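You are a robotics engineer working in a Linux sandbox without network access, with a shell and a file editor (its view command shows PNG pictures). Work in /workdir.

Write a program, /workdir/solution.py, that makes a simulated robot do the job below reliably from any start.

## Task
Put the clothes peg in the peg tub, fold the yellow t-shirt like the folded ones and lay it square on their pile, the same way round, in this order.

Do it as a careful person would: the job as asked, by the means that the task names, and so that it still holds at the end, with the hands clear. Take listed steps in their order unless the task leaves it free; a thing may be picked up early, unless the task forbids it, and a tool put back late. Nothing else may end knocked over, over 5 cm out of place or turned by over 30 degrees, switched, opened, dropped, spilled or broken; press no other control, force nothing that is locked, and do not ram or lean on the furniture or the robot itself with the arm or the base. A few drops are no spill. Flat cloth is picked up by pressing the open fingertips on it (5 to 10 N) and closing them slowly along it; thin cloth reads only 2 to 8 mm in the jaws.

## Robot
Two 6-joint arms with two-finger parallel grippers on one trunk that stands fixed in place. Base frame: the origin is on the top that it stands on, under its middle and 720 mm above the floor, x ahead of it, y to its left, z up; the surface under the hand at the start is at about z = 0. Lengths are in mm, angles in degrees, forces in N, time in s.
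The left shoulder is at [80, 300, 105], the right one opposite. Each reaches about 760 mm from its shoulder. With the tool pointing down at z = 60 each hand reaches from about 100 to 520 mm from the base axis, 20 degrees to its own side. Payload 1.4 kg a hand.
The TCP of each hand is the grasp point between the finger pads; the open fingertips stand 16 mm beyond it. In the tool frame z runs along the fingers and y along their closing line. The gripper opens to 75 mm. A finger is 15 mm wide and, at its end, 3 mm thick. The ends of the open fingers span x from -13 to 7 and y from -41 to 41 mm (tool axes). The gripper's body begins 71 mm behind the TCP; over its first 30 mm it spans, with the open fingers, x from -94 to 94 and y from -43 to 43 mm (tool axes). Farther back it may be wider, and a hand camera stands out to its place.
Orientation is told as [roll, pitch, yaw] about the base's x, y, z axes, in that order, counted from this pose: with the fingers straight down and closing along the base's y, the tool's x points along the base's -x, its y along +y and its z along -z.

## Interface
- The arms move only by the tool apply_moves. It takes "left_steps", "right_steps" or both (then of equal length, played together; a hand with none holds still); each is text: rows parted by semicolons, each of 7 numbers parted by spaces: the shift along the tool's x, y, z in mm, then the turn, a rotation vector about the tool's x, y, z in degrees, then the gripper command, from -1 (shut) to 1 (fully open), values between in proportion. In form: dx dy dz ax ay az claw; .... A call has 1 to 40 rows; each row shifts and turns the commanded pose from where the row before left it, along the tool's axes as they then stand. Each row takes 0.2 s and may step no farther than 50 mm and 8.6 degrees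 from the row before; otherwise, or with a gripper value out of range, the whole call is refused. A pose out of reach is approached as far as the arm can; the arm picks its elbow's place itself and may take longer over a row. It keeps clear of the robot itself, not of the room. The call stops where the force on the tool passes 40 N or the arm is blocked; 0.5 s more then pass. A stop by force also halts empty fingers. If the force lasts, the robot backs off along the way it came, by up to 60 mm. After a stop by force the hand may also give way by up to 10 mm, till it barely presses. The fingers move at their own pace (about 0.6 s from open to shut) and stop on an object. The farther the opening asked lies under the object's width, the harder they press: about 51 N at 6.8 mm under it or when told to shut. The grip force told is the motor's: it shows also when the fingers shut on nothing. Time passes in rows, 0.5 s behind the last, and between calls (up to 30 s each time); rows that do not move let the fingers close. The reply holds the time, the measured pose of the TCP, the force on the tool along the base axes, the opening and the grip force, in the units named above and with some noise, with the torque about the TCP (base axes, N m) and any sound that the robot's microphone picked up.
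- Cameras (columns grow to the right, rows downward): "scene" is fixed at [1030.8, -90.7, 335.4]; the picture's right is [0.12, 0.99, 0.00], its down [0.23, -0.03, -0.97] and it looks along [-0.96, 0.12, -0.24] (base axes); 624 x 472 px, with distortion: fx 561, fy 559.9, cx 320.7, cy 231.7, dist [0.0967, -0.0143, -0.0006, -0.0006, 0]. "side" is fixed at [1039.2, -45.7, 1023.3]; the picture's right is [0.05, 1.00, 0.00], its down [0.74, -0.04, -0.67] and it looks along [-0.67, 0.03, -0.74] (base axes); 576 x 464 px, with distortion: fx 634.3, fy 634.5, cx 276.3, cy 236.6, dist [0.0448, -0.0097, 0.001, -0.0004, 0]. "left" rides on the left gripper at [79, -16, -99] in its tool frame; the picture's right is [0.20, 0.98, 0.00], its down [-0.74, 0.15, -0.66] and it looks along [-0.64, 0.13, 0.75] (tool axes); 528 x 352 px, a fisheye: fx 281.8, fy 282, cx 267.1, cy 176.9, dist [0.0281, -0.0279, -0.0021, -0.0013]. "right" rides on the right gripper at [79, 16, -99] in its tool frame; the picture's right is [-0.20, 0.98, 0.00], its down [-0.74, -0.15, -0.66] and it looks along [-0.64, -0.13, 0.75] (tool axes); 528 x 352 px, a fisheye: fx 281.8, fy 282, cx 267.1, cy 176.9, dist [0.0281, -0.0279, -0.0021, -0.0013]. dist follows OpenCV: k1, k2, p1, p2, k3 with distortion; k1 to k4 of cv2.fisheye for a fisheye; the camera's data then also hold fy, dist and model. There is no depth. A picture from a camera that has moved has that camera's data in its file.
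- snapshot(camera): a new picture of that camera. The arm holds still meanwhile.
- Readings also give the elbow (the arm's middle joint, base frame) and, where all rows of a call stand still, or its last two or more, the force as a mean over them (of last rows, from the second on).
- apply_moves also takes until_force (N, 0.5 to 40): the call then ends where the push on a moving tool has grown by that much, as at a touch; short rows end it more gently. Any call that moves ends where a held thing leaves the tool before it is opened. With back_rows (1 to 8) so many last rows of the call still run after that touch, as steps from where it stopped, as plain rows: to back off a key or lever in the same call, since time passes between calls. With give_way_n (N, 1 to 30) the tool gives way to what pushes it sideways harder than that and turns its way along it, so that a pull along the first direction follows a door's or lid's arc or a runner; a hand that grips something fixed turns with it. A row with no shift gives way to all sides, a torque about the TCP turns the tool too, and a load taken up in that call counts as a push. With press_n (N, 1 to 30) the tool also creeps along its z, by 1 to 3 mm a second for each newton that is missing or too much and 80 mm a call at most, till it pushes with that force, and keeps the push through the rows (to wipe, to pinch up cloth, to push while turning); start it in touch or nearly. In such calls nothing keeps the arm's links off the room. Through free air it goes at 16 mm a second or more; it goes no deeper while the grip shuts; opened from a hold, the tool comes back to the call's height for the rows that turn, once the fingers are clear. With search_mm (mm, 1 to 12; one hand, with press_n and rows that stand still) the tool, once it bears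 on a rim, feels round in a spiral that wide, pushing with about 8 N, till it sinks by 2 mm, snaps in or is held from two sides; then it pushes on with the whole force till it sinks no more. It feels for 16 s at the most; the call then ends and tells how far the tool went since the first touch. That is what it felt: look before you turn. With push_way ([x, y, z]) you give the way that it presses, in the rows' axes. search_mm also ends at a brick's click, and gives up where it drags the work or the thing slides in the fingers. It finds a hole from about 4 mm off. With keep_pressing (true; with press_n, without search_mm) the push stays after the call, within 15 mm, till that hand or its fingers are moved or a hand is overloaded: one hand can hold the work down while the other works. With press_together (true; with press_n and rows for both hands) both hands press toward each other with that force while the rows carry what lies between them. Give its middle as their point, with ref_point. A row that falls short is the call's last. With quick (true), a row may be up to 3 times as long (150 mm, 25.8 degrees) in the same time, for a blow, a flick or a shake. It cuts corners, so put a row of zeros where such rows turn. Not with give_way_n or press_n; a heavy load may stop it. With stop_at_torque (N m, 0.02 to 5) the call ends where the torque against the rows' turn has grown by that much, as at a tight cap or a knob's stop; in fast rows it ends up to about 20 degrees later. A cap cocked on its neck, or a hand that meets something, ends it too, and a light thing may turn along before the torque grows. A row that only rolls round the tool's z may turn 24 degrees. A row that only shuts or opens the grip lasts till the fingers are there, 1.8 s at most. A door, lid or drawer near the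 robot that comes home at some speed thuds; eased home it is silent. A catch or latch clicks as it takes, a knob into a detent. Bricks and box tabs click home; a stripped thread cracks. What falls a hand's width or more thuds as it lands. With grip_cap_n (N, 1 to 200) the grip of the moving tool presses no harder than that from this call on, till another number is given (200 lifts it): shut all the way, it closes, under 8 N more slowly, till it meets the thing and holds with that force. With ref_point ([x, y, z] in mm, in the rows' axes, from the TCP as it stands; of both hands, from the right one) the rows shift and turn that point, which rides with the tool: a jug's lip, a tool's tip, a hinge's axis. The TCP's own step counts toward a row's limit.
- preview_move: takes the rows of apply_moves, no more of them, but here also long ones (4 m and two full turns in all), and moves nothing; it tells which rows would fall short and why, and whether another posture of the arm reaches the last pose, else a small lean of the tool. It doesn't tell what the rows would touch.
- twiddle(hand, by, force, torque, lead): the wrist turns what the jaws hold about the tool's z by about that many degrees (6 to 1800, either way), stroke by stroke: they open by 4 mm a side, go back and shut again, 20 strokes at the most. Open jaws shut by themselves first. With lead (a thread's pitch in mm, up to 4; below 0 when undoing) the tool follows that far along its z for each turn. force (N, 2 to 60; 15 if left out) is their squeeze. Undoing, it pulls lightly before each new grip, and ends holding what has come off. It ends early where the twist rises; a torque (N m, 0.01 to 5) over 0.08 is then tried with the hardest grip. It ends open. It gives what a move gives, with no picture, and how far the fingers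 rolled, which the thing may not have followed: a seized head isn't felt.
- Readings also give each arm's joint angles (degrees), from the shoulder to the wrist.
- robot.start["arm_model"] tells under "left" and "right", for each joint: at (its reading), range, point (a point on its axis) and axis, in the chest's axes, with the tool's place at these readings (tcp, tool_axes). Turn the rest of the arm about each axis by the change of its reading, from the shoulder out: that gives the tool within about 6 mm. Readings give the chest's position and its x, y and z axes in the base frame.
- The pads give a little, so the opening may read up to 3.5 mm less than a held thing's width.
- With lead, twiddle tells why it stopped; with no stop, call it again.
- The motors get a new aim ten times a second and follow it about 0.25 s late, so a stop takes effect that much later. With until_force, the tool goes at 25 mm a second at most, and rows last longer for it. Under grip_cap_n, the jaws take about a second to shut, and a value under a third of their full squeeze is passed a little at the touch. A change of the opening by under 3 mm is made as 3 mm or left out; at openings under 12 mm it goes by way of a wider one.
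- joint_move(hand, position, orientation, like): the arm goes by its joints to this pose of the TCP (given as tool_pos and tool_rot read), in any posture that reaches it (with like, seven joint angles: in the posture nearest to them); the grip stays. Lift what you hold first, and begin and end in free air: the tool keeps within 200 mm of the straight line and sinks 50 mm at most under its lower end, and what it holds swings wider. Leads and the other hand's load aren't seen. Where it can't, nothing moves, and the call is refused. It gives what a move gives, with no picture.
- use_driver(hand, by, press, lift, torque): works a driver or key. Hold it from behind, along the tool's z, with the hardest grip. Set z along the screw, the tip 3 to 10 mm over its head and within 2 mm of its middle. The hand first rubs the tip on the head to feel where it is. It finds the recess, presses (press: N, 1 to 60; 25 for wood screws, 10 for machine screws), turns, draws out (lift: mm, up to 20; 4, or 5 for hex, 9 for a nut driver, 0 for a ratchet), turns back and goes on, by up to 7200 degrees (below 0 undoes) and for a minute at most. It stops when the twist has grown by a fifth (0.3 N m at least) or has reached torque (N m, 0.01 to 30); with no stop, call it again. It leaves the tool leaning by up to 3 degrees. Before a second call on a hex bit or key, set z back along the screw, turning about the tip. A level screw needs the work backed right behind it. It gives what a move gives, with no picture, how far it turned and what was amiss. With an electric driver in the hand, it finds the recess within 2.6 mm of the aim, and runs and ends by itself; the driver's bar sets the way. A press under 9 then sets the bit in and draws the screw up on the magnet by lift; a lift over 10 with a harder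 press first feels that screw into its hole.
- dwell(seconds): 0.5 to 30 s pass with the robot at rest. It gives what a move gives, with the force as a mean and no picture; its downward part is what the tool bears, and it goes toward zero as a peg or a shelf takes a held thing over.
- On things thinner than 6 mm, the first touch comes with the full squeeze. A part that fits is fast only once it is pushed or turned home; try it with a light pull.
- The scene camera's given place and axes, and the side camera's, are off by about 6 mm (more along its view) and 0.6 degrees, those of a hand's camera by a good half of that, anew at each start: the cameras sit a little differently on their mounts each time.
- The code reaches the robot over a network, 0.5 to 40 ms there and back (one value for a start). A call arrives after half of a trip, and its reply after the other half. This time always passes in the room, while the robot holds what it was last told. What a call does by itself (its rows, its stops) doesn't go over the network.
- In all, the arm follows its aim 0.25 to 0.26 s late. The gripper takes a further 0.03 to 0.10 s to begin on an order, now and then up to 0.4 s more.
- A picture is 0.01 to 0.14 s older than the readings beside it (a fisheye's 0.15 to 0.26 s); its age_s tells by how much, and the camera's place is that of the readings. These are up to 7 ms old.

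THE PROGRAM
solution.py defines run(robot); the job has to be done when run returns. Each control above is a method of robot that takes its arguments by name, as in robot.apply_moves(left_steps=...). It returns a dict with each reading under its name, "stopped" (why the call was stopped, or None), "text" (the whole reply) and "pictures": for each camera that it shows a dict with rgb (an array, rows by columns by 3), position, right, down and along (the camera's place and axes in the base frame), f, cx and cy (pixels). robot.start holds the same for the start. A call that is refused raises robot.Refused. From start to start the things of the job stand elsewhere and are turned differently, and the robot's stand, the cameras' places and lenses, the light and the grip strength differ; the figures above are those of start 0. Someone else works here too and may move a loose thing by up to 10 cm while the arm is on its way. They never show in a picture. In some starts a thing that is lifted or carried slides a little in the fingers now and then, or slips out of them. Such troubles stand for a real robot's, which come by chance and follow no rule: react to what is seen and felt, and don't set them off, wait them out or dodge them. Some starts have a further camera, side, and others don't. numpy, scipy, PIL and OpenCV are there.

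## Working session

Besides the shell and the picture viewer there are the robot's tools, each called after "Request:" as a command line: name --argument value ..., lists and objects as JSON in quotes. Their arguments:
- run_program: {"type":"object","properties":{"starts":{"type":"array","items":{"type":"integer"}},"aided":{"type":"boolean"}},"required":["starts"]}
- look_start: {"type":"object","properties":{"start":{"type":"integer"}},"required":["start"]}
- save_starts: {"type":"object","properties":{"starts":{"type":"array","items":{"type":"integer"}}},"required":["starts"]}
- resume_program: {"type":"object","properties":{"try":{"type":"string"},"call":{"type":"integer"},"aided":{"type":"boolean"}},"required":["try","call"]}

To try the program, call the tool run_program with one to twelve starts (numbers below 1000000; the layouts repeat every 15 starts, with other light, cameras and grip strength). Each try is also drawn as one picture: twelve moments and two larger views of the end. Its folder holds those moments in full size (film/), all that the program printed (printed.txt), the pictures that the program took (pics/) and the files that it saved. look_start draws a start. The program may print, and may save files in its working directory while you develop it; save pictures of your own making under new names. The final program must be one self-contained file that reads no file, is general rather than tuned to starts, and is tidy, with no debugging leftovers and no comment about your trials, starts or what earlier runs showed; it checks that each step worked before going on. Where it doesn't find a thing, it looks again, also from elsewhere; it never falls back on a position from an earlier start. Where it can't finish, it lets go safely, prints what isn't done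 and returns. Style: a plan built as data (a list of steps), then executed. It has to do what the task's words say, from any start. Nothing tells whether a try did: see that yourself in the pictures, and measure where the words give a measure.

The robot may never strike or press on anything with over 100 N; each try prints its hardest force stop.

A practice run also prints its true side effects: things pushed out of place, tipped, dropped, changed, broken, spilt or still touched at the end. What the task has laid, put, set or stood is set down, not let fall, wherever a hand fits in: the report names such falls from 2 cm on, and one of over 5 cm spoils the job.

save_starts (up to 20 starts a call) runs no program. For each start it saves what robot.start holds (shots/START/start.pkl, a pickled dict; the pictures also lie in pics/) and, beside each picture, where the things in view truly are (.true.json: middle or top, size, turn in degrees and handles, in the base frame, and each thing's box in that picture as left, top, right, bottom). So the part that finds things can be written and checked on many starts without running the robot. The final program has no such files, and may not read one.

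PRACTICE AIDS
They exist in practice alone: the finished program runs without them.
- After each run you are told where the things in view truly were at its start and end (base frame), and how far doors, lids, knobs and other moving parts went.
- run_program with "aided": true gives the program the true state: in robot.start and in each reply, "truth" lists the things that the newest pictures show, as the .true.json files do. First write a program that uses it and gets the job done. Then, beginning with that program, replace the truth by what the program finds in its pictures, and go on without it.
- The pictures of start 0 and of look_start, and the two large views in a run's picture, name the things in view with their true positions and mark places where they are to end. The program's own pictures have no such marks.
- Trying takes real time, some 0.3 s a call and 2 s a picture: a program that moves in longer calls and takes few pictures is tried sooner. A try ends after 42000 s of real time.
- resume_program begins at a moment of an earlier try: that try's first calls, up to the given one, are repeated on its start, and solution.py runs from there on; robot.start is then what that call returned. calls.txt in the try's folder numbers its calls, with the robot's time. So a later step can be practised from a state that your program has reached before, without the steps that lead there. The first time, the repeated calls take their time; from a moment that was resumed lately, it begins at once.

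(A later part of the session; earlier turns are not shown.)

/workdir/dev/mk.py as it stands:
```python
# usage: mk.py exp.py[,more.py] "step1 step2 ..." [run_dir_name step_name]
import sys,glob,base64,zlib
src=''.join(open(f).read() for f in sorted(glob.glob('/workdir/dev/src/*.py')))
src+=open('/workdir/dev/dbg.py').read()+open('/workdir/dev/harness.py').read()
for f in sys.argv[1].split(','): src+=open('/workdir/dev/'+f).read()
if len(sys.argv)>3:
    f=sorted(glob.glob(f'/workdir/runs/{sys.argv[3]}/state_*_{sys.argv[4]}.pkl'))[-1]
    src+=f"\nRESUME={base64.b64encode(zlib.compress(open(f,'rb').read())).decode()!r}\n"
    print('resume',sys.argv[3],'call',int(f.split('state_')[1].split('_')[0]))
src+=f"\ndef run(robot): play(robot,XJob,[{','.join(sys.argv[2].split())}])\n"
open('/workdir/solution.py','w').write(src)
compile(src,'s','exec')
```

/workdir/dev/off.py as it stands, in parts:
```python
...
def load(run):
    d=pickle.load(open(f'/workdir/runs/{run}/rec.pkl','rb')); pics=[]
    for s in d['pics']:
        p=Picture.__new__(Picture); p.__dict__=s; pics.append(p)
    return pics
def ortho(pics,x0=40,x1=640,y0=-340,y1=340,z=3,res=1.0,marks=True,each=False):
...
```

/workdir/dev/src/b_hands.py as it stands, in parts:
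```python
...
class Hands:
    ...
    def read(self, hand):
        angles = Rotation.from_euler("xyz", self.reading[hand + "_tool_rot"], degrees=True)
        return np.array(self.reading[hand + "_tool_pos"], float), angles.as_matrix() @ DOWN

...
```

View /workdir/view/a.png

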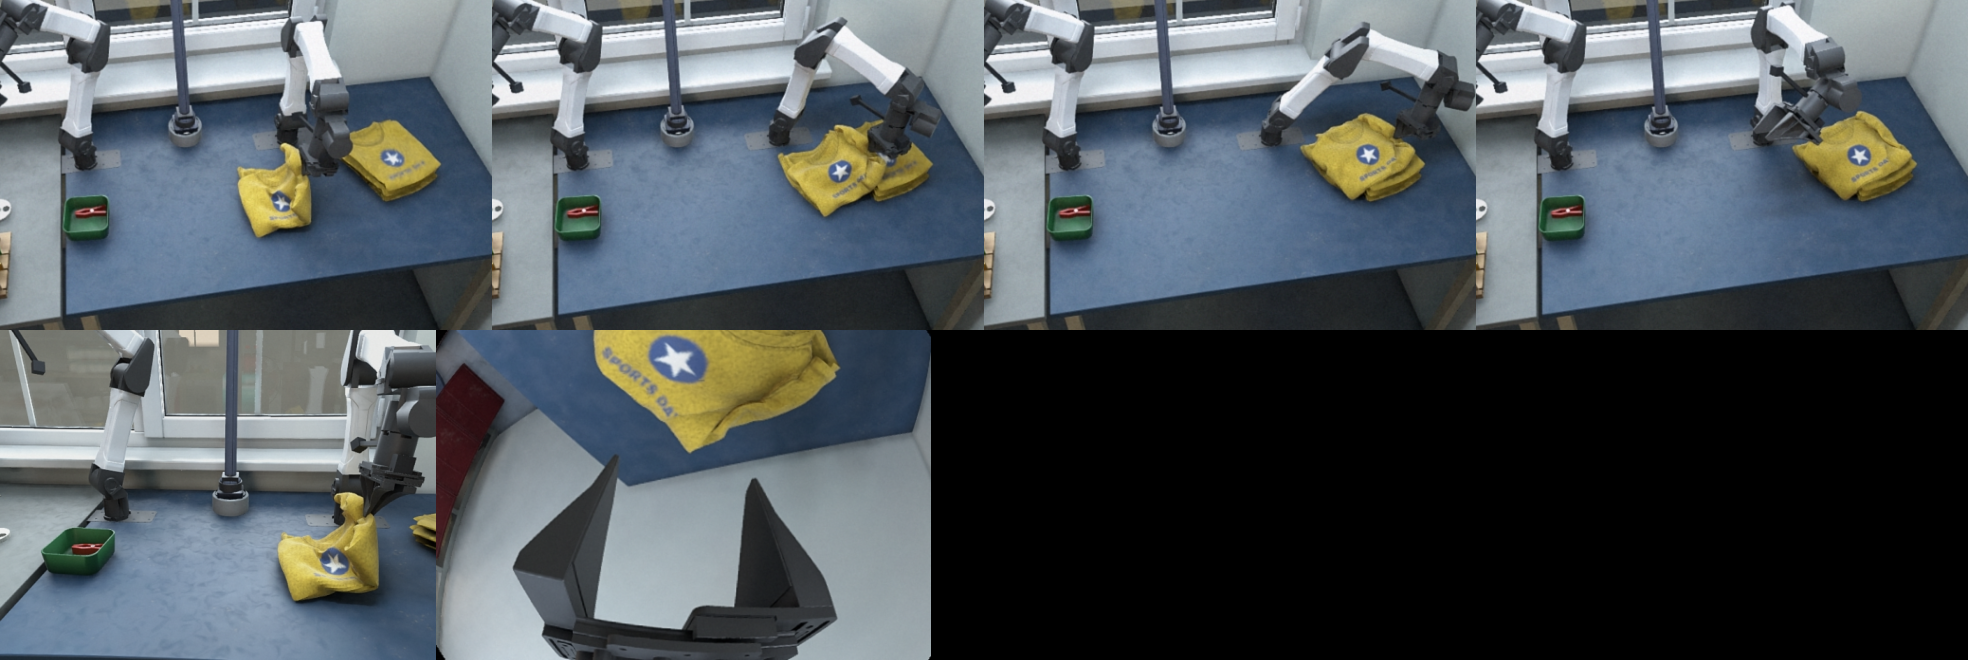

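```bash
cd /workdir; ls runs/034_start12/film | tail -4; python3 -c "
import cv2,numpy as np,glob
f=sorted(glob.glob('runs/034_start12/pics/*side.png'))
ims=[cv2.resize(cv2.imread(x)[150:370,270:576],None,fx=2.1,fy=2.1,interpolation=cv2.INTER_CUBIC) for x in f[2:]]
cv2.imwrite('view/a.png',np.hstack(ims))"
```

```text
08_188s.png
09_188s.png
10_197s.png
11_197s.png
```

View /workdir/view/a.png

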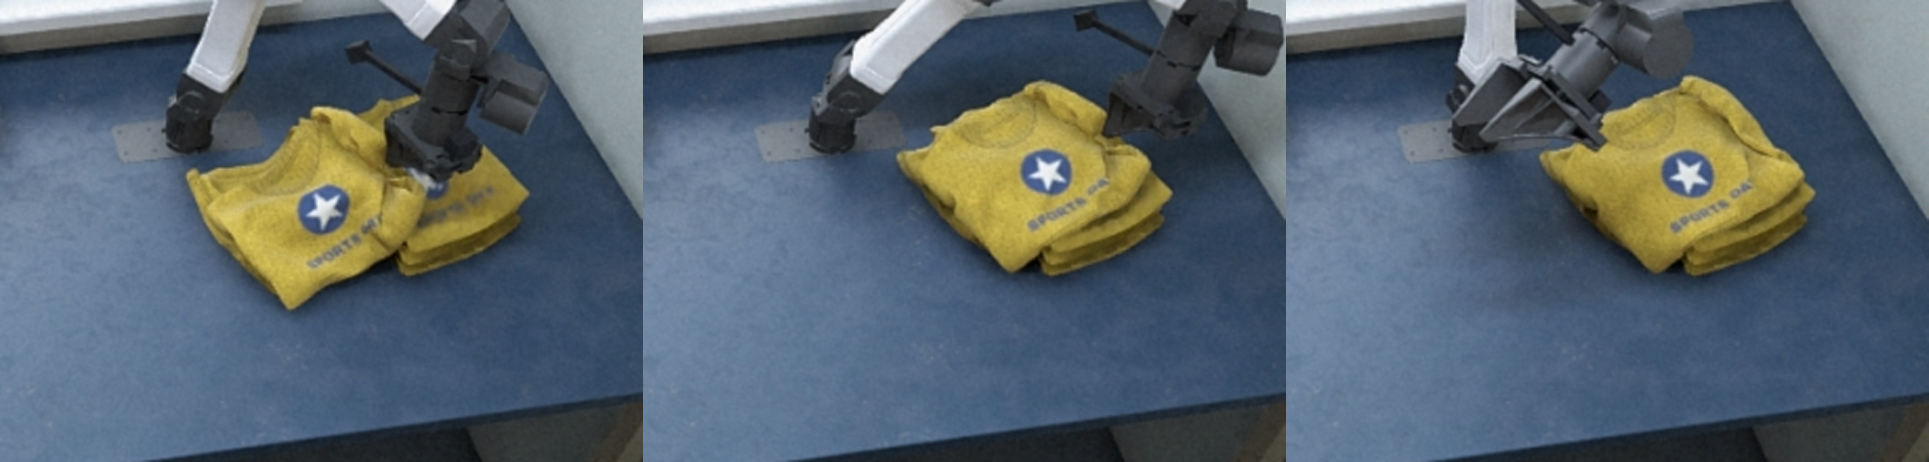

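```bash
cd /workdir; cat > /tmp/v.py <<'E'
exec(open('/workdir/dev/off.py').read())
a=load('024_start12'); b=load('015_start15'); c=load('014_start15'); print([q.call for q in a],[q.call for q in b])
cv2.imwrite('/workdir/view/a.png',np.hstack([ortho(c[-2:],60,620,-100,450),ortho(b[-1:],60,620,-260,400),ortho(a[-2:],60,620,-320,320)]))
E
python3 /tmp/v.py; cut -c1-230 runs/015_start15/log.txt | tail -14;  cut -c1-250 runs/024_start12/log.txt
```

```text
[82, 83] [3, 4, 6, 7, 9, 10, 12, 13, 15, 16, 18, 19, 21, 22, 24, 25, 52]
== hang
[45 244s 60+1.9] hang  |l [331,-107,564]e[1,3,-6] h-56 t99 lv-0.1 F[-5,5,-11] op2.8/17 T [[325,-193,194],[347,1,36],[364,-213,71],[323,-119,588]] [384,-166,309]
== band
[48 296s 63+3.0] band  |l [348,325,133]e[-2,-5,3] h6 t0 lv0.1 F[-6,0,-4] op2.8/17 T [[326,-3,33],[349,-85,2],[335,-124,4],[380,313,130]] [407,129,2]
[51 332s 65+2.0] look  |r [344,-191,345] h-99 t63 lv35.9 F[1,-1,1] op75.0/0 T [[326,-3,33],[349,-85,2],[335,-124,4],[380,313,130]] [407,129,2]
== second
spot [323,-65] [349,-85,2] 90.09239674521785
[54 370s 68+2.6] pinch  |r [324,-60,40]e[1,5,5] h90 t1 lv-0.3 F[1,2,3] op30.2/0 T [[326,-3,33],[349,-85,2],[335,-124,4],[380,313,130]] [407,129,2]
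[55 379s 69+0.8] pinch  |r [324,-67,14]e[1,-2,2] h90 t0 lv-0.3 F[3,4,2] op30.2/0 T [[325,-4,26],[348,-86,1],[332,-132,3],[380,313,130]] [407,129,2]
[56 393s 70+1.0] pinch  |r [324,-67,5]e[1,-2,15] h90 t0 lv-0.5 F[2,4,11] op30.2/0 T [[325,-5,24],[348,-86,1],[334,-135,3],[380,313,130]] [407,128,2]
[57 441s 72+2.7] pinch  |r [328,-67,6] h90 t2 lv-1.8 F[-1,1,9] op3.9/51 T [[325,-4,23],[344,-86,1],[337,-133,8],[380,313,130]] [407,128,2]
pinched {'right': 3.9}
== diagonal
[58 481s 75+2.3] diagonal  |l [301,266,398]e[1,-7,-2] h-9 t60 lv-2.3 F[2,-4,4] op3.1/18 |r [294,-185,399]e[-6,8,-1] h27 t59 lv1.0 F[1,2,-3] op3.4/51 T [[315,-111,397],[305,-184,345],[277,-201,341],[317,248,421]] [358,8,332]
== tilt_lay
[74 391s 96+2.6] both  |l [260,244,281]e[5,-1,1] h-15 t41 lv-0.7 F[1,-1,1] op3.3/57 |r [255,-221,448]e[0,4,-7] h22 t67 lv0.4 F[1,0,-2] op2.1/57 T [[282,-157,247],[257,-222,371],[206,-164,67],[263,236,274]] [204,79,139]
[76 416s 99+2.7] both  |l [487,239,23]e[2,4,-2] h-8 t2 lv-1.3 F[-12,-1,-2] op3.3/57 |r [486,-226,193]e[1,-1,-2] h10 t23 lv1.3 F[-8,1,-7] op2.1/57 T [[439,-158,5],[454,-238,125],[236,-159,1],[488,222,23]] [322,92,3]
[79 460s 102+3.8] both  |l [484,270,113]e[-1,25,-7] h-7 t9 lv-0.3 F[-10,0,-5] op45.3/0 |r [528,-200,103]e[3,-5,3] h12 t20 lv-0.5 F[5,1,3] op2.1/57 T [[426,-168,2],[496,-245,43],[235,-159,1],[493,145,1]] [325,87,2]
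[80 467s 104+1.4] release  |r [528,-200,190]e[1,0,-3] h12 t25 lv-0.8 F[10,1,3] op44.7/0 T [[426,-168,2],[487,-248,2],[235,-159,1],[493,145,1]] [325,87,2]
[81 468s 106+1.9] look  |l [330,212,330] h97 t59 lv-32.5 F[0,1,0] op75.0/0 |r [341,-186,333] h-94 t64 lv38.3 F[-3,2,-6] op74.7/0 T [[426,-168,2],[487,-248,2],[235,-159,1],[493,145,1]] [325,87,2]
```

View /workdir/view/a.png

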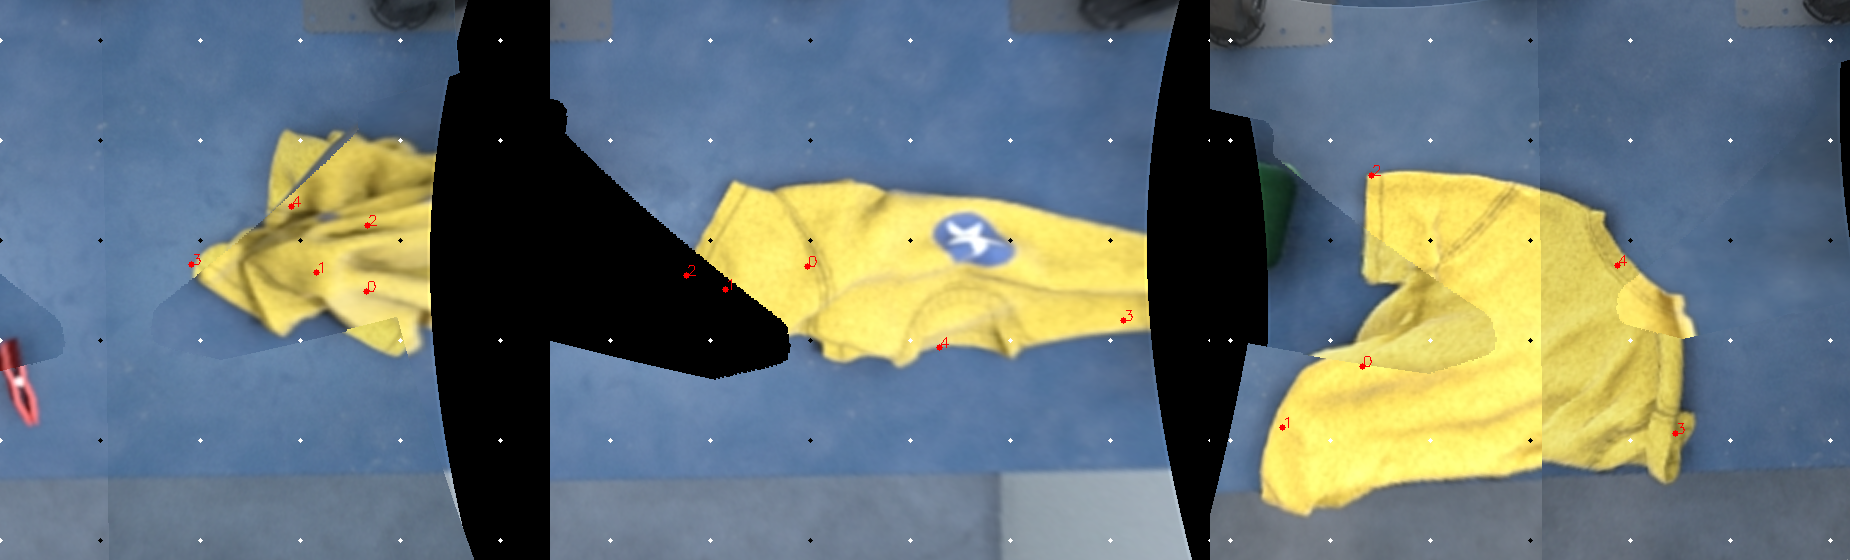

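```bash
cd /workdir; python3 dev/mk.py e11.py "survey"
```

```text
(no output)
```

Request:
run_program --starts '[30,31,32,33,34,35,36,37,38,39,40,44]' --aided true

```text
start 30: the program ran to its end; ended at 17 s after 25 calls; force stops 0; side effects: none; picture: runs/035_start30/film.png
truly, at the start (base frame, mm): clothes peg middle [438.0, -93.0, 9.0], turned 17.0 degrees; tub top [285.0, -222.0, 4.0], turned 76.0 degrees; yellow t-shirt middle [300.0, 235.0, 26.0], its own corners (two of the hem, then the upper outer ends) [[351.0, 266.0, 6.0], [332.0, 216.0, 2.0], [285.0, 267.0, 1.0], [324.0, 91.0, 7.0]], the middle of its top edge [266.0, 191.0, 2.0], 21% lying open; peg tub middle [285.0, -222.0, 25.0], turned 76.0 degrees; price sign middle [363.0, -535.0, 48.0], turned 90.0 degrees; coin plate middle [415.0, -535.0, 38.0], turned 90.0 degrees; parts block middle [383.0, -535.0, 24.0], turned 90.0 degrees; centre rod middle [310.0, -535.0, 70.0], turned 90.0 degrees; chute plate middle [475.0, -535.0, 35.0], turned 90.0 degrees; dosing wheel middle [213.0, -535.0, 21.0], turned 90.0 degrees; folded yellow t-shirt middle [216.0, 572.0, 31.0], turned 102.0 degrees; folded yellow t-shirt middle [222.0, 584.0, 52.0], turned 101.0 degrees; folded yellow t-shirt middle [220.0, 579.0, 10.0], turned 99.0 degrees; coin box middle [392.0, -661.0, 51.0], turned 105.0 degrees; domed lid middle [248.0, -665.0, 24.0], turned 90.0 degrees
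truly, at the end (base frame, mm): clothes peg middle [438.0, -93.0, 9.0], turned 17.0 degrees; tub top [285.0, -222.0, 4.0], turned 76.0 degrees; yellow t-shirt middle [300.0, 235.0, 26.0], its own corners (two of the hem, then the upper outer ends) [[351.0, 266.0, 6.0], [332.0, 216.0, 2.0], [285.0, 267.0, 1.0], [324.0, 91.0, 7.0]], the middle of its top edge [266.0, 191.0, 2.0], 21% lying open; peg tub middle [285.0, -222.0, 25.0], turned 76.0 degrees; centre rod middle [310.0, -535.0, 70.0], turned 90.0 degrees; price sign middle [363.0, -535.0, 48.0], turned 90.0 degrees
truly, parts that move: window handle turns from 0 (shut) to 90 (open) degrees: 0 at the start, 0 to 0 on the way, 0 at the end

start 31: the program ran to its end; ended at 17 s after 25 calls; force stops 0; side effects: none; picture: runs/035_start31/film.png
truly, at the start (base frame, mm): clothes peg middle [396.0, -100.0, 9.0], turned 107.0 degrees; tub top [283.0, -115.0, 4.0], turned -83.0 degrees; yellow t-shirt middle [275.0, 207.0, 26.0], its own corners (two of the hem, then the upper outer ends) [[329.0, 232.0, 6.0], [304.0, 184.0, 2.0], [264.0, 240.0, 1.0], [281.0, 61.0, 7.0]], the middle of its top edge [236.0, 167.0, 2.0], 20% lying open; peg tub middle [283.0, -115.0, 25.0], turned -83.0 degrees; folded yellow t-shirt middle [253.0, 509.0, 31.0], turned 116.0 degrees; folded yellow t-shirt middle [256.0, 515.0, 52.0], turned 115.0 degrees; folded yellow t-shirt middle [255.0, 517.0, 10.0], turned 113.0 degrees; chute plate middle [425.0, -585.0, 35.0], turned 90.0 degrees; coin plate middle [365.0, -585.0, 38.0], turned 90.0 degrees; price sign middle [313.0, -585.0, 48.0], turned 90.0 degrees; parts block middle [333.0, -585.0, 24.0], turned 90.0 degrees; coin box middle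 [342.0, -711.0, 51.0], turned 105.0 degrees
truly, at the end (base frame, mm): clothes peg middle [396.0, -100.0, 9.0], turned 107.0 degrees; tub top [283.0, -115.0, 4.0], turned -83.0 degrees; yellow t-shirt middle [275.0, 207.0, 26.0], its own corners (two of the hem, then the upper outer ends) [[329.0, 232.0, 6.0], [304.0, 184.0, 2.0], [264.0, 240.0, 1.0], [281.0, 61.0, 7.0]], the middle of its top edge [236.0, 167.0, 2.0], 20% lying open; peg tub middle [283.0, -115.0, 25.0], turned -83.0 degrees; folded yellow t-shirt middle [256.0, 515.0, 52.0], turned 115.0 degrees; folded yellow t-shirt middle [253.0, 509.0, 31.0], turned 116.0 degrees

start 32: the program ran to its end; ended at 18 s after 25 calls; force stops 0; side effects: none; picture: runs/035_start32/film.png
truly, at the start (base frame, mm): clothes peg middle [441.0, -139.0, 9.0], turned -84.0 degrees; tub top [193.0, -6.0, 4.0], turned 173.0 degrees; yellow t-shirt middle [290.0, 246.0, 26.0], its own corners (two of the hem, then the upper outer ends) [[342.0, 276.0, 6.0], [322.0, 226.0, 2.0], [276.0, 278.0, 1.0], [310.0, 102.0, 7.0]], the middle of its top edge [255.0, 203.0, 2.0], 20% lying open; price sign middle [363.0, -535.0, 48.0], turned 90.0 degrees; coin plate middle [415.0, -535.0, 38.0], turned 90.0 degrees; parts block middle [383.0, -535.0, 24.0], turned 90.0 degrees; chute plate middle [475.0, -535.0, 35.0], turned 90.0 degrees; centre rod middle [310.0, -535.0, 70.0], turned 90.0 degrees; folded yellow t-shirt middle [237.0, 533.0, 52.0], turned 70.0 degrees; folded yellow t-shirt middle [232.0, 532.0, 31.0], turned 71.0 degrees; folded yellow t-shirt middle [239.0, 534.0, 10.0], turned 68.0 degrees; dosing wheel middle [213.0, -535.0, 21.0], turned 90.0 degrees; peg tub middle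 [193.0, -6.0, 25.0], turned 173.0 degrees; coin box middle [392.0, -661.0, 51.0], turned 105.0 degrees; domed lid middle [248.0, -665.0, 24.0], turned 90.0 degrees
truly, at the end (base frame, mm): clothes peg middle [441.0, -139.0, 9.0], turned -84.0 degrees; tub top [193.0, -6.0, 4.0], turned 173.0 degrees; yellow t-shirt middle [290.0, 246.0, 26.0], its own corners (two of the hem, then the upper outer ends) [[342.0, 276.0, 6.0], [322.0, 226.0, 2.0], [276.0, 278.0, 1.0], [310.0, 102.0, 7.0]], the middle of its top edge [255.0, 203.0, 2.0], 20% lying open; peg tub middle [193.0, -6.0, 25.0], turned 173.0 degrees; centre rod middle [310.0, -535.0, 70.0], turned 90.0 degrees; price sign middle [363.0, -535.0, 48.0], turned 90.0 degrees
truly, parts that move: window handle turns from 0 (shut) to 90 (open) degrees: 0 at the start, 0 to 0 on the way, 0 at the end

start 33: the program ran to its end; ended at 17 s after 25 calls; force stops 0; side effects: none; picture: runs/035_start33/film.png
truly, at the start (base frame, mm): clothes peg middle [292.0, -249.0, 9.0], turned -141.0 degrees; tub top [304.0, -72.0, 4.0], turned 103.0 degrees; yellow t-shirt middle [313.0, 272.0, 26.0], its own corners (two of the hem, then the upper outer ends) [[365.0, 302.0, 6.0], [345.0, 252.0, 2.0], [300.0, 304.0, 1.0], [333.0, 128.0, 7.0]], the middle of its top edge [278.0, 229.0, 2.0], 20% lying open; price sign middle [363.0, -535.0, 48.0], turned 90.0 degrees; coin plate middle [415.0, -535.0, 38.0], turned 90.0 degrees; parts block middle [383.0, -535.0, 24.0], turned 90.0 degrees; chute plate middle [475.0, -535.0, 35.0], turned 90.0 degrees; centre rod middle [310.0, -535.0, 70.0], turned 90.0 degrees; peg tub middle [304.0, -72.0, 25.0], turned 103.0 degrees; folded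 yellow t-shirt middle [198.0, 532.0, 52.0], turned 85.0 degrees; folded yellow t-shirt middle [194.0, 530.0, 31.0], turned 86.0 degrees; dosing wheel middle [213.0, -535.0, 21.0], turned 90.0 degrees; folded yellow t-shirt middle [200.0, 538.0, 10.0], turned 83.0 degrees; coin box middle [392.0, -661.0, 51.0], turned 105.0 degrees; domed lid middle [248.0, -665.0, 24.0], turned 90.0 degrees
truly, at the end (base frame, mm): clothes peg middle [292.0, -249.0, 9.0], turned -141.0 degrees; tub top [304.0, -72.0, 4.0], turned 103.0 degrees; yellow t-shirt middle [313.0, 272.0, 26.0], its own corners (two of the hem, then the upper outer ends) [[365.0, 302.0, 6.0], [345.0, 252.0, 2.0], [300.0, 304.0, 1.0], [333.0, 128.0, 7.0]], the middle of its top edge [278.0, 229.0, 2.0], 20% lying open; peg tub middle [304.0, -72.0, 25.0], turned 103.0 degrees; centre rod middle [310.0, -535.0, 70.0], turned 90.0 degrees; price sign middle [363.0, -535.0, 48.0], turned 90.0 degrees
truly, parts that move: window handle turns from 0 (shut) to 90 (open) degrees: 0 at the start, 0 to 0 on the way, 0 at the end

start 34: the program ran to its end; ended at 18 s after 25 calls; force stops 0; side effects: none; picture: runs/035_start34/film.png
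truly, at the start (base frame, mm): clothes peg middle [330.0, -42.0, 9.0], turned 71.0 degrees; tub top [459.0, -180.0, 4.0], turned 176.0 degrees; yellow t-shirt middle [303.0, 218.0, 26.0], its own corners (two of the hem, then the upper outer ends) [[353.0, 251.0, 6.0], [335.0, 200.0, 2.0], [287.0, 249.0, 1.0], [331.0, 75.0, 7.0]], the middle of its top edge [270.0, 173.0, 2.0], 20% lying open; peg tub middle [459.0, -180.0, 25.0], turned 176.0 degrees; price sign middle [363.0, -535.0, 48.0], turned 90.0 degrees; coin plate middle [415.0, -535.0, 38.0], turned 90.0 degrees; parts block middle [383.0, -535.0, 24.0], turned 90.0 degrees; chute plate middle [475.0, -535.0, 35.0], turned 90.0 degrees; centre rod middle [310.0, -535.0, 70.0], turned 90.0 degrees; dosing wheel middle [213.0, -535.0, 21.0], turned 90.0 degrees; folded yellow t-shirt middle [244.0, 624.0, 52.0], turned 60.0 degrees; folded yellow t-shirt middle [238.0, 619.0, 31.0], turned 61.0 degrees; coin box middle [392.0, -661.0, 51.0], turned 105.0 degrees; folded yellow t-shirt middle [246.0, 622.0, 10.0], turned 58.0 degrees; domed lid middle [248.0, -665.0, 24.0], turned 90.0 degrees
truly, at the end (base frame, mm): clothes peg middle [330.0, -42.0, 9.0], turned 71.0 degrees; tub top [459.0, -180.0, 4.0], turned 176.0 degrees; yellow t-shirt middle [303.0, 218.0, 26.0], its own corners (two of the hem, then the upper outer ends) [[353.0, 251.0, 6.0], [335.0, 200.0, 2.0], [287.0, 249.0, 1.0], [331.0, 75.0, 7.0]], the middle of its top edge [270.0, 173.0, 2.0], 20% lying open; peg tub middle [459.0, -180.0, 25.0], turned 176.0 degrees; centre rod middle [310.0, -535.0, 70.0], turned 90.0 degrees; price sign middle [363.0, -535.0, 48.0], turned 90.0 degrees
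truly, parts that move: window handle turns from 0 (shut) to 90 (open) degrees: 0 at the start, 0 to 0 on the way, 0 at the end

start 35: the program ran to its end; ended at 17 s after 25 calls; force stops 0; side effects: none; picture: runs/035_start35/film.png
truly, at the start (base frame, mm): clothes peg middle [381.0, -64.0, 9.0], turned -85.0 degrees; tub top [251.0, -104.0, 4.0], turned -49.0 degrees; yellow t-shirt middle [300.0, 264.0, 26.0], its own corners (two of the hem, then the upper outer ends) [[357.0, 282.0, 6.0], [326.0, 238.0, 2.0], [294.0, 299.0, 1.0], [287.0, 119.0, 7.0]], the middle of its top edge [256.0, 230.0, 2.0], 20% lying open; price sign middle [363.0, -535.0, 48.0], turned 90.0 degrees; coin plate middle [415.0, -535.0, 38.0], turned 90.0 degrees; parts block middle [383.0, -535.0, 24.0], turned 90.0 degrees; centre rod middle [310.0, -535.0, 70.0], turned 90.0 degrees; peg tub middle [251.0, -104.0, 25.0], turned -49.0 degrees; chute plate middle [475.0, -535.0, 35.0], turned 90.0 degrees; dosing wheel middle [213.0, -535.0, 21.0], turned 90.0 degrees; folded yellow t-shirt middle [211.0, 564.0, 31.0], turned 121.0 degrees; folded yellow t-shirt middle [213.0, 570.0, 52.0], turned 120.0 degrees; folded yellow t-shirt middle [213.0, 572.0, 10.0], turned 118.0 degrees; coin box middle [392.0, -661.0, 51.0], turned 105.0 degrees; domed lid middle [248.0, -665.0, 24.0], turned 90.0 degrees
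truly, at the end (base frame, mm): clothes peg middle [381.0, -64.0, 9.0], turned -85.0 degrees; tub top [251.0, -104.0, 4.0], turned -49.0 degrees; yellow t-shirt middle [300.0, 264.0, 26.0], its own corners (two of the hem, then the upper outer ends) [[357.0, 282.0, 6.0], [326.0, 238.0, 2.0], [294.0, 299.0, 1.0], [287.0, 119.0, 7.0]], the middle of its top edge [256.0, 230.0, 2.0], 20% lying open; peg tub middle [251.0, -104.0, 25.0], turned -49.0 degrees; centre rod middle [310.0, -535.0, 70.0], turned 90.0 degrees; price sign middle [363.0, -535.0, 48.0], turned 90.0 degrees
truly, parts that move: window handle turns from 0 (shut) to 90 (open) degrees: 0 at the start, 0 to 0 on the way, 0 at the end

start 36: the program ran to its end; ended at 17 s after 25 calls; force stops 0; side effects: none; picture: runs/035_start36/film.png
truly, at the start (base frame, mm): clothes peg middle [397.0, -127.0, 9.0], turned 177.0 degrees; yellow t-shirt middle [302.0, 233.0, 26.0], its own corners (two of the hem, then the upper outer ends) [[361.0, 239.0, 6.0], [322.0, 202.0, 2.0], [302.0, 268.0, 1.0], [260.0, 93.0, 7.0]], the middle of its top edge [252.0, 208.0, 2.0], 20% lying open; price sign middle [363.0, -535.0, 48.0], turned 90.0 degrees; coin plate middle [415.0, -535.0, 38.0], turned 90.0 degrees; folded yellow t-shirt middle [315.0, 529.0, 52.0], turned 81.0 degrees; folded yellow t-shirt middle [311.0, 531.0, 31.0], turned 82.0 degrees; parts block middle [383.0, -535.0, 24.0], turned 90.0 degrees; centre rod middle [310.0, -535.0, 70.0], turned 90.0 degrees; chute plate middle [475.0, -535.0, 35.0], turned 90.0 degrees; folded yellow t-shirt middle [317.0, 538.0, 10.0], turned 80.0 degrees; dosing wheel middle [213.0, -535.0, 21.0], turned 90.0 degrees; peg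 tub middle [140.0, -86.0, 25.0], turned 65.0 degrees; coin box middle [392.0, -661.0, 51.0], turned 105.0 degrees; domed lid middle [248.0, -665.0, 24.0], turned 90.0 degrees
truly, at the end (base frame, mm): clothes peg middle [397.0, -127.0, 9.0], turned 177.0 degrees; tub top [140.0, -86.0, 4.0], turned 65.0 degrees; yellow t-shirt middle [302.0, 233.0, 26.0], its own corners (two of the hem, then the upper outer ends) [[361.0, 239.0, 6.0], [322.0, 202.0, 2.0], [302.0, 268.0, 1.0], [260.0, 93.0, 7.0]], the middle of its top edge [252.0, 208.0, 2.0], 20% lying open; peg tub middle [140.0, -86.0, 25.0], turned 65.0 degrees; centre rod middle [310.0, -535.0, 70.0], turned 90.0 degrees; folded yellow t-shirt middle [315.0, 529.0, 52.0], turned 81.0 degrees; price sign middle [363.0, -535.0, 48.0], turned 90.0 degrees
truly, parts that move: window handle turns from 0 (shut) to 90 (open) degrees: 0 at the start, 0 to 0 on the way, 0 at the end

start 37: the program ran to its end; ended at 17 s after 25 calls; force stops 1, the hardest at 71 N; side effects: none; picture: runs/035_start37/film.png
truly, at the start (base frame, mm): clothes peg middle [348.0, -465.0, 9.0], turned -73.0 degrees; tub top [266.0, -316.0, 4.0], turned 75.0 degrees; yellow t-shirt middle [206.0, -28.0, 26.0], its own corners (two of the hem, then the upper outer ends) [[264.0, -13.0, 6.0], [231.0, -56.0, 2.0], [201.0, 6.0, 1.0], [188.0, -173.0, 7.0]], the middle of its top edge [161.0, -61.0, 2.0], 20% lying open; folded yellow t-shirt middle [285.0, 341.0, 52.0], turned 65.0 degrees; folded yellow t-shirt middle [280.0, 337.0, 31.0], turned 66.0 degrees; folded yellow t-shirt middle [287.0, 339.0, 10.0], turned 64.0 degrees; centre rod middle [260.0, -785.0, 70.0], turned 90.0 degrees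; dosing wheel middle [163.0, -785.0, 21.0], turned 90.0 degrees; price sign middle [313.0, -785.0, 48.0], turned 90.0 degrees; parts block middle [333.0, -785.0, 24.0], turned 90.0 degrees; coin plate middle [365.0, -785.0, 38.0], turned 90.0 degrees; chute plate middle [425.0, -785.0, 35.0], turned 90.0 degrees; domed lid middle [198.0, -915.0, 24.0], turned 90.0 degrees; peg tub middle [266.0, -316.0, 25.0], turned 75.0 degrees; coin box middle [342.0, -911.0, 51.0], turned 105.0 degrees
truly, at the end (base frame, mm): clothes peg middle [348.0, -465.0, 9.0], turned -73.0 degrees; tub top [266.0, -316.0, 4.0], turned 75.0 degrees; yellow t-shirt middle [206.0, -28.0, 26.0], its own corners (two of the hem, then the upper outer ends) [[264.0, -13.0, 6.0], [231.0, -56.0, 2.0], [201.0, 6.0, 1.0], [188.0, -173.0, 7.0]], the middle of its top edge [161.0, -61.0, 2.0], 20% lying open; folded yellow t-shirt middle [285.0, 341.0, 52.0], turned 65.0 degrees; folded yellow t-shirt middle [280.0, 337.0, 31.0], turned 66.0 degrees; peg tub middle [266.0, -316.0, 25.0], turned 75.0 degrees; folded yellow t-shirt middle [287.0, 339.0, 10.0], turned 64.0 degrees

start 38: the program ran to its end; ended at 17 s after 25 calls; force stops 0; side effects: none; picture: runs/035_start38/film.png
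truly, at the start (base frame, mm): clothes peg middle [486.0, -260.0, 9.0], turned 110.0 degrees; tub top [327.0, -165.0, 4.0], turned 27.0 degrees; yellow t-shirt middle [279.0, 263.0, 26.0], its own corners (two of the hem, then the upper outer ends) [[337.0, 276.0, 6.0], [303.0, 234.0, 2.0], [275.0, 297.0, 1.0], [254.0, 119.0, 7.0]], the middle of its top edge [232.0, 232.0, 2.0], 21% lying open; peg tub middle [327.0, -165.0, 25.0], turned 27.0 degrees; price sign middle [363.0, -535.0, 48.0], turned 90.0 degrees; coin plate middle [415.0, -535.0, 38.0], turned 90.0 degrees; parts block middle [383.0, -535.0, 24.0], turned 90.0 degrees; chute plate middle [475.0, -535.0, 35.0], turned 90.0 degrees; centre rod middle [310.0, -535.0, 70.0], turned 90.0 degrees; folded yellow t-shirt middle [264.0, 559.0, 52.0], turned 65.0 degrees; folded yellow t-shirt middle [259.0, 555.0, 31.0], turned 67.0 degrees; folded yellow t-shirt middle [266.0, 557.0, 10.0], turned 64.0 degrees; dosing wheel middle [213.0, -535.0, 21.0], turned 90.0 degrees; coin box middle [392.0, -661.0, 51.0], turned 105.0 degrees; domed lid middle [248.0, -665.0, 24.0], turned 90.0 degrees
truly, at the end (base frame, mm): clothes peg middle [486.0, -260.0, 9.0], turned 110.0 degrees; tub top [327.0, -165.0, 4.0], turned 27.0 degrees; yellow t-shirt middle [279.0, 263.0, 26.0], its own corners (two of the hem, then the upper outer ends) [[337.0, 276.0, 6.0], [303.0, 234.0, 2.0], [275.0, 297.0, 1.0], [254.0, 119.0, 7.0]], the middle of its top edge [232.0, 232.0, 2.0], 21% lying open; peg tub middle [327.0, -165.0, 25.0], turned 27.0 degrees; centre rod middle [310.0, -535.0, 70.0], turned 90.0 degrees; price sign middle [363.0, -535.0, 48.0], turned 90.0 degrees

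start 39: the program ran to its end; ended at 17 s after 25 calls; force stops 0; side effects: none; picture: runs/035_start39/film.png
truly, at the start (base frame, mm): clothes peg middle [426.0, -77.0, 9.0], turned 175.0 degrees; tub top [290.0, -122.0, 4.0], turned 69.0 degrees; yellow t-shirt middle [203.0, 168.0, 26.0], its own corners (two of the hem, then the upper outer ends) [[249.0, 207.0, 6.0], [238.0, 154.0, 2.0], [184.0, 197.0, 1.0], [248.0, 29.0, 7.0]], the middle of its top edge [176.0, 120.0, 2.0], 20% lying open; peg tub middle [290.0, -122.0, 25.0], turned 69.0 degrees; price sign middle [363.0, -535.0, 48.0], turned 90.0 degrees; coin plate middle [415.0, -535.0, 38.0], turned 90.0 degrees; parts block middle [383.0, -535.0, 24.0], turned 90.0 degrees; chute plate middle [475.0, -535.0, 35.0], turned 90.0 degrees; centre rod middle [310.0, -535.0, 70.0], turned 90.0 degrees; dosing wheel middle [213.0, -535.0, 21.0], turned 90.0 degrees; folded yellow t-shirt middle [295.0, 644.0, 31.0], turned 75.0 degrees; folded yellow t-shirt middle [301.0, 643.0, 52.0], turned 73.0 degrees; folded yellow t-shirt middle [302.0, 647.0, 10.0], turned 72.0 degrees; coin box middle [392.0, -661.0, 51.0], turned 105.0 degrees; domed lid middle [248.0, -665.0, 24.0], turned 90.0 degrees
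truly, at the end (base frame, mm): clothes peg middle [426.0, -77.0, 9.0], turned 175.0 degrees; tub top [290.0, -122.0, 4.0], turned 69.0 degrees; yellow t-shirt middle [203.0, 168.0, 26.0], its own corners (two of the hem, then the upper outer ends) [[249.0, 207.0, 6.0], [238.0, 154.0, 2.0], [184.0, 197.0, 1.0], [248.0, 29.0, 7.0]], the middle of its top edge [176.0, 120.0, 2.0], 20% lying open; peg tub middle [290.0, -122.0, 25.0], turned 69.0 degrees; centre rod middle [310.0, -535.0, 70.0], turned 90.0 degrees; price sign middle [363.0, -535.0, 48.0], turned 90.0 degrees

start 40: the program ran to its end; ended at 17 s after 25 calls; force stops 0; side effects: none; picture: runs/035_start40/film.png
truly, at the start (base frame, mm): clothes peg middle [374.0, -14.0, 9.0], turned 114.0 degrees; yellow t-shirt middle [216.0, 217.0, 26.0], its own corners (two of the hem, then the upper outer ends) [[264.0, 251.0, 6.0], [249.0, 200.0, 2.0], [199.0, 247.0, 1.0], [250.0, 75.0, 7.0]], the middle of its top edge [185.0, 170.0, 2.0], 20% lying open; peg tub middle [228.0, -201.0, 25.0], turned 34.0 degrees; chute plate middle [375.0, -535.0, 35.0], turned 90.0 degrees; coin plate middle [315.0, -535.0, 38.0], turned 90.0 degrees; parts block middle [283.0, -535.0, 24.0], turned 90.0 degrees; price sign middle [263.0, -535.0, 48.0], turned 90.0 degrees; centre rod middle [210.0, -535.0, 70.0], turned 90.0 degrees; dosing wheel middle [113.0, -535.0, 21.0], turned 90.0 degrees; coin box middle [292.0, -661.0, 51.0], turned 105.0 degrees; folded yellow t-shirt middle [173.0, 626.0, 31.0], turned 88.0 degrees; folded yellow t-shirt middle [177.0, 630.0, 52.0], turned 87.0 degrees; folded yellow t-shirt middle [179.0, 634.0, 10.0], turned 86.0 degrees
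truly, at the end (base frame, mm): clothes peg middle [374.0, -14.0, 9.0], turned 114.0 degrees; tub top [228.0, -201.0, 4.0], turned 34.0 degrees; yellow t-shirt middle [216.0, 217.0, 26.0], its own corners (two of the hem, then the upper outer ends) [[264.0, 251.0, 6.0], [249.0, 200.0, 2.0], [199.0, 247.0, 1.0], [250.0, 75.0, 7.0]], the middle of its top edge [185.0, 170.0, 2.0], 20% lying open; peg tub middle [228.0, -201.0, 25.0], turned 34.0 degrees

start 44: the program ran to its end; ended at 17 s after 25 calls; force stops 1, the hardest at 81 N; side effects: none; picture: runs/035_start44/film.png
truly, at the start (base frame, mm): clothes peg middle [390.0, -262.0, 9.0], turned -143.0 degrees; tub top [250.0, -352.0, 4.0], turned -83.0 degrees; yellow t-shirt middle [203.0, -73.0, 26.0], its own corners (two of the hem, then the upper outer ends) [[261.0, -60.0, 6.0], [227.0, -102.0, 2.0], [199.0, -39.0, 1.0], [180.0, -218.0, 7.0]], the middle of its top edge [157.0, -105.0, 2.0], 20% lying open; folded yellow t-shirt middle [323.0, 239.0, 52.0], turned 94.0 degrees; folded yellow t-shirt middle [316.0, 229.0, 31.0], turned 96.0 degrees; folded yellow t-shirt middle [320.0, 238.0, 10.0], turned 93.0 degrees; peg tub middle [250.0, -352.0, 25.0], turned -83.0 degrees
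truly, at the end (base frame, mm): clothes peg middle [390.0, -262.0, 9.0], turned -143.0 degrees; tub top [250.0, -352.0, 4.0], turned -83.0 degrees; yellow t-shirt middle [203.0, -73.0, 26.0], its own corners (two of the hem, then the upper outer ends) [[261.0, -60.0, 6.0], [227.0, -102.0, 2.0], [199.0, -39.0, 1.0], [180.0, -218.0, 7.0]], the middle of its top edge [157.0, -105.0, 2.0], 20% lying open; folded yellow t-shirt middle [323.0, 239.0, 52.0], turned 94.0 degrees; folded yellow t-shirt middle [316.0, 229.0, 31.0], turned 96.0 degrees; folded yellow t-shirt middle [320.0, 238.0, 10.0], turned 93.0 degrees; peg tub middle [250.0, -352.0, 25.0], turned -83.0 degrees
```

```bash
cd /workdir; for r in runs/035*; do echo $r $(grep -v '^\[' $r/log.txt | tr '\n' ' ' | cut -c1-250); done
```

```text
runs/035_start30 == survey (np.float64(0.8983333333333333), np.int64(96), array([ 45., 20., 133., 100., 121., 118., 182., 111., 125., 140., 20., 10., 55., 88., 151., 198.]))
runs/035_start31 == survey (np.float64(0.8892508143322475), np.int64(55), array([ 49., 11., 213., 39., 165., 43., 233., 90., 149., 147., 14., 9., 82., 74., 177., 143.]))
runs/035_start32 == survey (np.float64(0.8947811447811448), np.int64(37), array([ 35., 27., 97., 59., 67., 51., 151., 56., 83., 94., 40., 0., 14., 40., 126., 123.]))
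runs/035_start33 == survey (np.float64(0.894281914893617), np.int64(57), array([ 29., 31., 179., 74., 114., 63., 160., 105., 108., 136., 10., 0., 0., 9., 156., 171.]))
runs/035_start34 == survey (np.float64(0.8992042440318302), np.int64(69), array([ 24., 28., 109., 93., 90., 82., 118., 95., 116., 128., 0., 6., 62., 86., 149., 170.]))
runs/035_start35 == survey (np.float64(0.8892193308550186), np.int64(37), array([ 29., 14., 109., 61., 90., 56., 154., 74., 107., 127., 12., 0., 39., 37., 156., 131.]))
runs/035_start36 == survey (np.float64(0.9087193460490464), np.int64(40), array([ 54., 14., 154., 60., 83., 50., 181., 64., 133., 122., 31., 4., 35., 21., 180., 148.]))
runs/035_start37 == survey (np.float64(0.8849785407725322), np.int64(27), array([ 60., 0., 146., 53., 77., 36., 110., 60., 68., 113., 6., 0., 22., 30., 138., 112.]))
runs/035_start38 == survey (np.float64(0.9047619047619048), np.int64(67), array([ 43., 18., 161., 49., 132., 33., 184., 99., 110., 127., 25., 7., 65., 31., 190., 132.]))
runs/035_start39 == survey (np.float64(0.9011249259917111), np.int64(70), array([ 33., 23., 145., 126., 108., 100., 121., 139., 121., 133., 0., 6., 66., 36., 180., 185.]))
runs/035_start40 == survey (np.float64(0.8929597701149425), np.int64(44), array([ 56., 13., 153., 46., 107., 62., 109., 101., 108., 90., 0., 9., 51., 17., 158., 163.]))
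runs/035_start44 == survey (np.float64(0.909433962264151), np.int64(61), array([ 82., 22., 209., 108., 151., 81., 240., 117., 182., 150., 0., 7., 94., 86., 249., 150.]))
```

```bash
cd /workdir; for r in 37 44 30; do cut -c1-200 runs/035_start$r/log.txt | sed 's/T \[\[.*//' ; done; cat > /tmp/v.py <<'E'
exec(open('/workdir/dev/off.py').read())
p=load('035_start44'); q=load('035_start30')
ims=[np.hstack([cv2.resize(x.rgb[...,::-1],None,fx=.46,fy=.46,interpolation=cv2.INTER_AREA) for x in r[k::2]]) for r in (q,p) for k in (0,1)]
cv2.imwrite('/workdir/view/a.png',np.vstack(ims))
for x in q[::2]: print(np.round(x.position),np.round(x.axes[2],2))
E
python3 /tmp/v.py
```

```text
== survey
[1 1s 1+1.3] survey  |l [402,296,226]e[0,0,0] h-0 t22 lv-0.1 F[-3,0,-5] op75.0/0 |r [194,-633,230]e[2,-2,-2] h-2 t20 lv-18.3 F[2,-6,3] op75.0/0 
[2 2s 4+2.3] survey  |l [511,202,574] h125 t91 lv75.7 F[-2,-1,-4] op75.0/0 |r [513,-201,571] h-125 t91 lv-75.9 F[1,0,3] op75.0/0 
[5 5s 5+1.6] survey  |l [549,176,340] h-132 t42 lv38.7 F[1,0,1] op75.0/0 |r [544,-178,336] h132 t42 lv-38.3 F[1,1,1] op75.0/0 
[8 8s 7+1.6] survey  |l [409,263,180] h-105 t12 lv8.0 F[6,-3,4] op75.0/0 |r [410,-265,180] h106 t12 lv-8.2 F[2,1,1] op75.0/0 
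[11 10s 8+1.6] survey  |l [304,219,257] h-160 t57 lv1.3 F[0,-5,4] op75.0/0 |r [308,-219,254] h160 t57 lv-1.3 F[-2,3,1] op75.0/0 
[14 14s 12+3.3] survey  |l [264,151,463] h107 t76 lv-72.8 F[0,1,-2] op75.0/0 |r [264,-146,463] h-106 t75 lv72.7 F[2,-2,-1] op75.0/0 
[17 16s 13+1.7] survey stopped in row 6 (left hand): the force on the tool passed its limit at 71 N (the readings are from after the stop); the commanded pose is now the measured one stopped in row 6 
[20 19s 15+2.0] survey  |l [496,184,180] h99 t40 lv0.2 F[1,-1,0] op75.0/0 |r [494,-183,188] h-99 t41 lv0.1 F[-1,0,-1] op75.0/0 
[23 21s 17+1.6] survey  |l [344,196,334] h98 t62 lv-35.1 F[-1,-2,-1] op75.0/0 |r [342,-193,337] h-98 t62 lv35.3 F[2,1,-1] op75.0/0 
(np.float64(0.8849785407725322), np.int64(27), array([ 60.,   0., 146.,  53.,  77.,  36., 110.,  60.,  68., 113.,   6.,
         0.,  22.,  30., 138., 112.]))
== survey
[1 1s 1+1.2] survey  |l [400,297,220]e[0,1,-2] h0 t20 lv-0.1 F[3,0,2] op75.2/0 |r [404,-296,228]e[1,1,-2] h0 t22 lv0.1 F[-4,-1,-4] op75.2/0 
[2 2s 4+2.4] survey  |l [513,202,574] h126 t91 lv75.6 F[-2,0,-3] op75.2/0 |r [513,-205,578] h-124 t91 lv-75.6 F[-2,0,-3] op75.2/0 
[5 5s 5+1.6] survey  |l [546,177,341] h-132 t42 lv38.4 F[1,0,1] op75.2/0 |r [547,-178,337] h132 t42 lv-38.7 F[-4,-2,-6] op75.2/0 
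[8 8s 7+1.6] survey  |l [410,264,182] h-105 t12 lv8.1 F[-2,0,-2] op75.2/0 |r [413,-264,188] h105 t12 lv-9.0 F[3,2,3] op75.2/0 
[11 10s 8+1.6] survey  |l [309,216,261] h-161 t57 lv1.8 F[2,0,1] op75.2/0 |r [304,-223,255] h160 t57 lv-0.6 F[-1,2,1] op75.2/0 
[14 14s 12+3.2] survey  |l [265,150,467] h107 t75 lv-72.4 F[3,2,0] op75.2/0 |r [268,-148,464] h-108 t76 lv72.7 F[0,0,0] op75.2/0 
[17 17s 14+1.9] survey stopped in row 6 (left hand): the force on the tool passed its limit at 81 N (the readings are from after the stop); the commanded pose is now the measured one stopped in row 6 
[20 20s 16+2.0] survey  |l [498,197,180] h100 t41 lv0.4 F[1,0,0] op75.2/0 |r [483,-175,178] h-98 t40 lv-0.3 F[-1,1,-1] op75.2/0 
[23 22s 17+1.6] survey  |l [345,195,336] h99 t62 lv-35.2 F[0,0,1] op75.2/0 |r [342,-197,340] h-97 t62 lv35.1 F[0,1,0] op75.2/0 
(np.float64(0.909433962264151), np.int64(61), array([ 82.,  22., 209., 108., 151.,  81., 240., 117., 182., 150.,   0.,
         7.,  94.,  86., 249., 150.]))
== survey
[1 1s 1+1.2] survey  |l [405,297,223]e[4,1,-4] h0 t22 lv0.0 F[0,0,-2] op74.9/0 |r [399,-296,231]e[-1,1,-3] h0 t22 lv0.1 F[-6,0,-7] op74.9/0 
[2 2s 4+2.4] survey  |l [511,204,577] h125 t91 lv75.8 F[-2,0,-5] op74.9/0 |r [515,-203,579] h-125 t91 lv-75.9 F[-1,1,-2] op74.9/0 
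[5 5s 5+1.5] survey  |l [543,176,341] h-132 t42 lv38.7 F[-1,0,0] op74.9/0 |r [548,-180,335] h132 t42 lv-38.8 F[-1,-1,-2] op74.9/0 
[8 7s 7+1.6] survey  |l [409,260,183] h-105 t12 lv8.4 F[-1,0,-1] op74.9/0 |r [407,-263,183] h106 t12 lv-8.6 F[-2,0,-2] op74.9/0 
[11 10s 8+1.5] survey  |l [303,218,259] h-160 t57 lv1.2 F[2,2,-3] op74.9/0 |r [306,-216,261] h161 t57 lv-2.2 F[1,1,1] op74.9/0 
[14 13s 11+3.1] survey  |l [266,146,466] h108 t75 lv-72.4 F[0,0,-4] op74.9/0 |r [265,-147,466] h-108 t75 lv72.4 F[0,0,-2] op74.9/0 
[17 16s 13+2.0] survey  |l [241,607,366] h173 t42 lv-35.0 F[1,-2,-3] op74.9/0 |r [242,-606,368] h-172 t42 lv35.1 F[2,1,-1] op74.9/0 
[20 19s 15+2.1] survey  |l [487,172,185] h98 t41 lv-0.3 F[2,0,2] op74.9/0 |r [486,-174,188] h-98 t41 lv0.6 F[2,1,2] op74.9/0 
[23 21s 17+1.6] survey  |l [345,191,337] h97 t62 lv-35.1 F[1,0,0] op74.9/0 |r [341,-196,335] h-97 t62 lv35.6 F[1,0,0] op74.9/0 
(np.float64(0.8983333333333333), np.int64(96), array([ 45.,  20., 133., 100., 121., 118., 182., 111., 125., 140.,  20.,
        10.,  55.,  88., 151., 198.]))
[505. 357. 580.] [-0.04 -1.   -0.02]
[497. 281. 439.] [ 0.25 -0.73 -0.64]
[390. 338. 311.] [ 0.1  -0.56 -0.82]
[245. 218. 397.] [ 0.32 -0.02 -0.95]
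[137.  96. 526.] [ 0.82  0.4  -0.41]
[252. 541. 494.] [-0.19  0.46 -0.87]
[501. 191. 333.] [-0.13 -0.03 -0.99]
[273. 233. 463.] [ 0.47 -0.19 -0.86]
```

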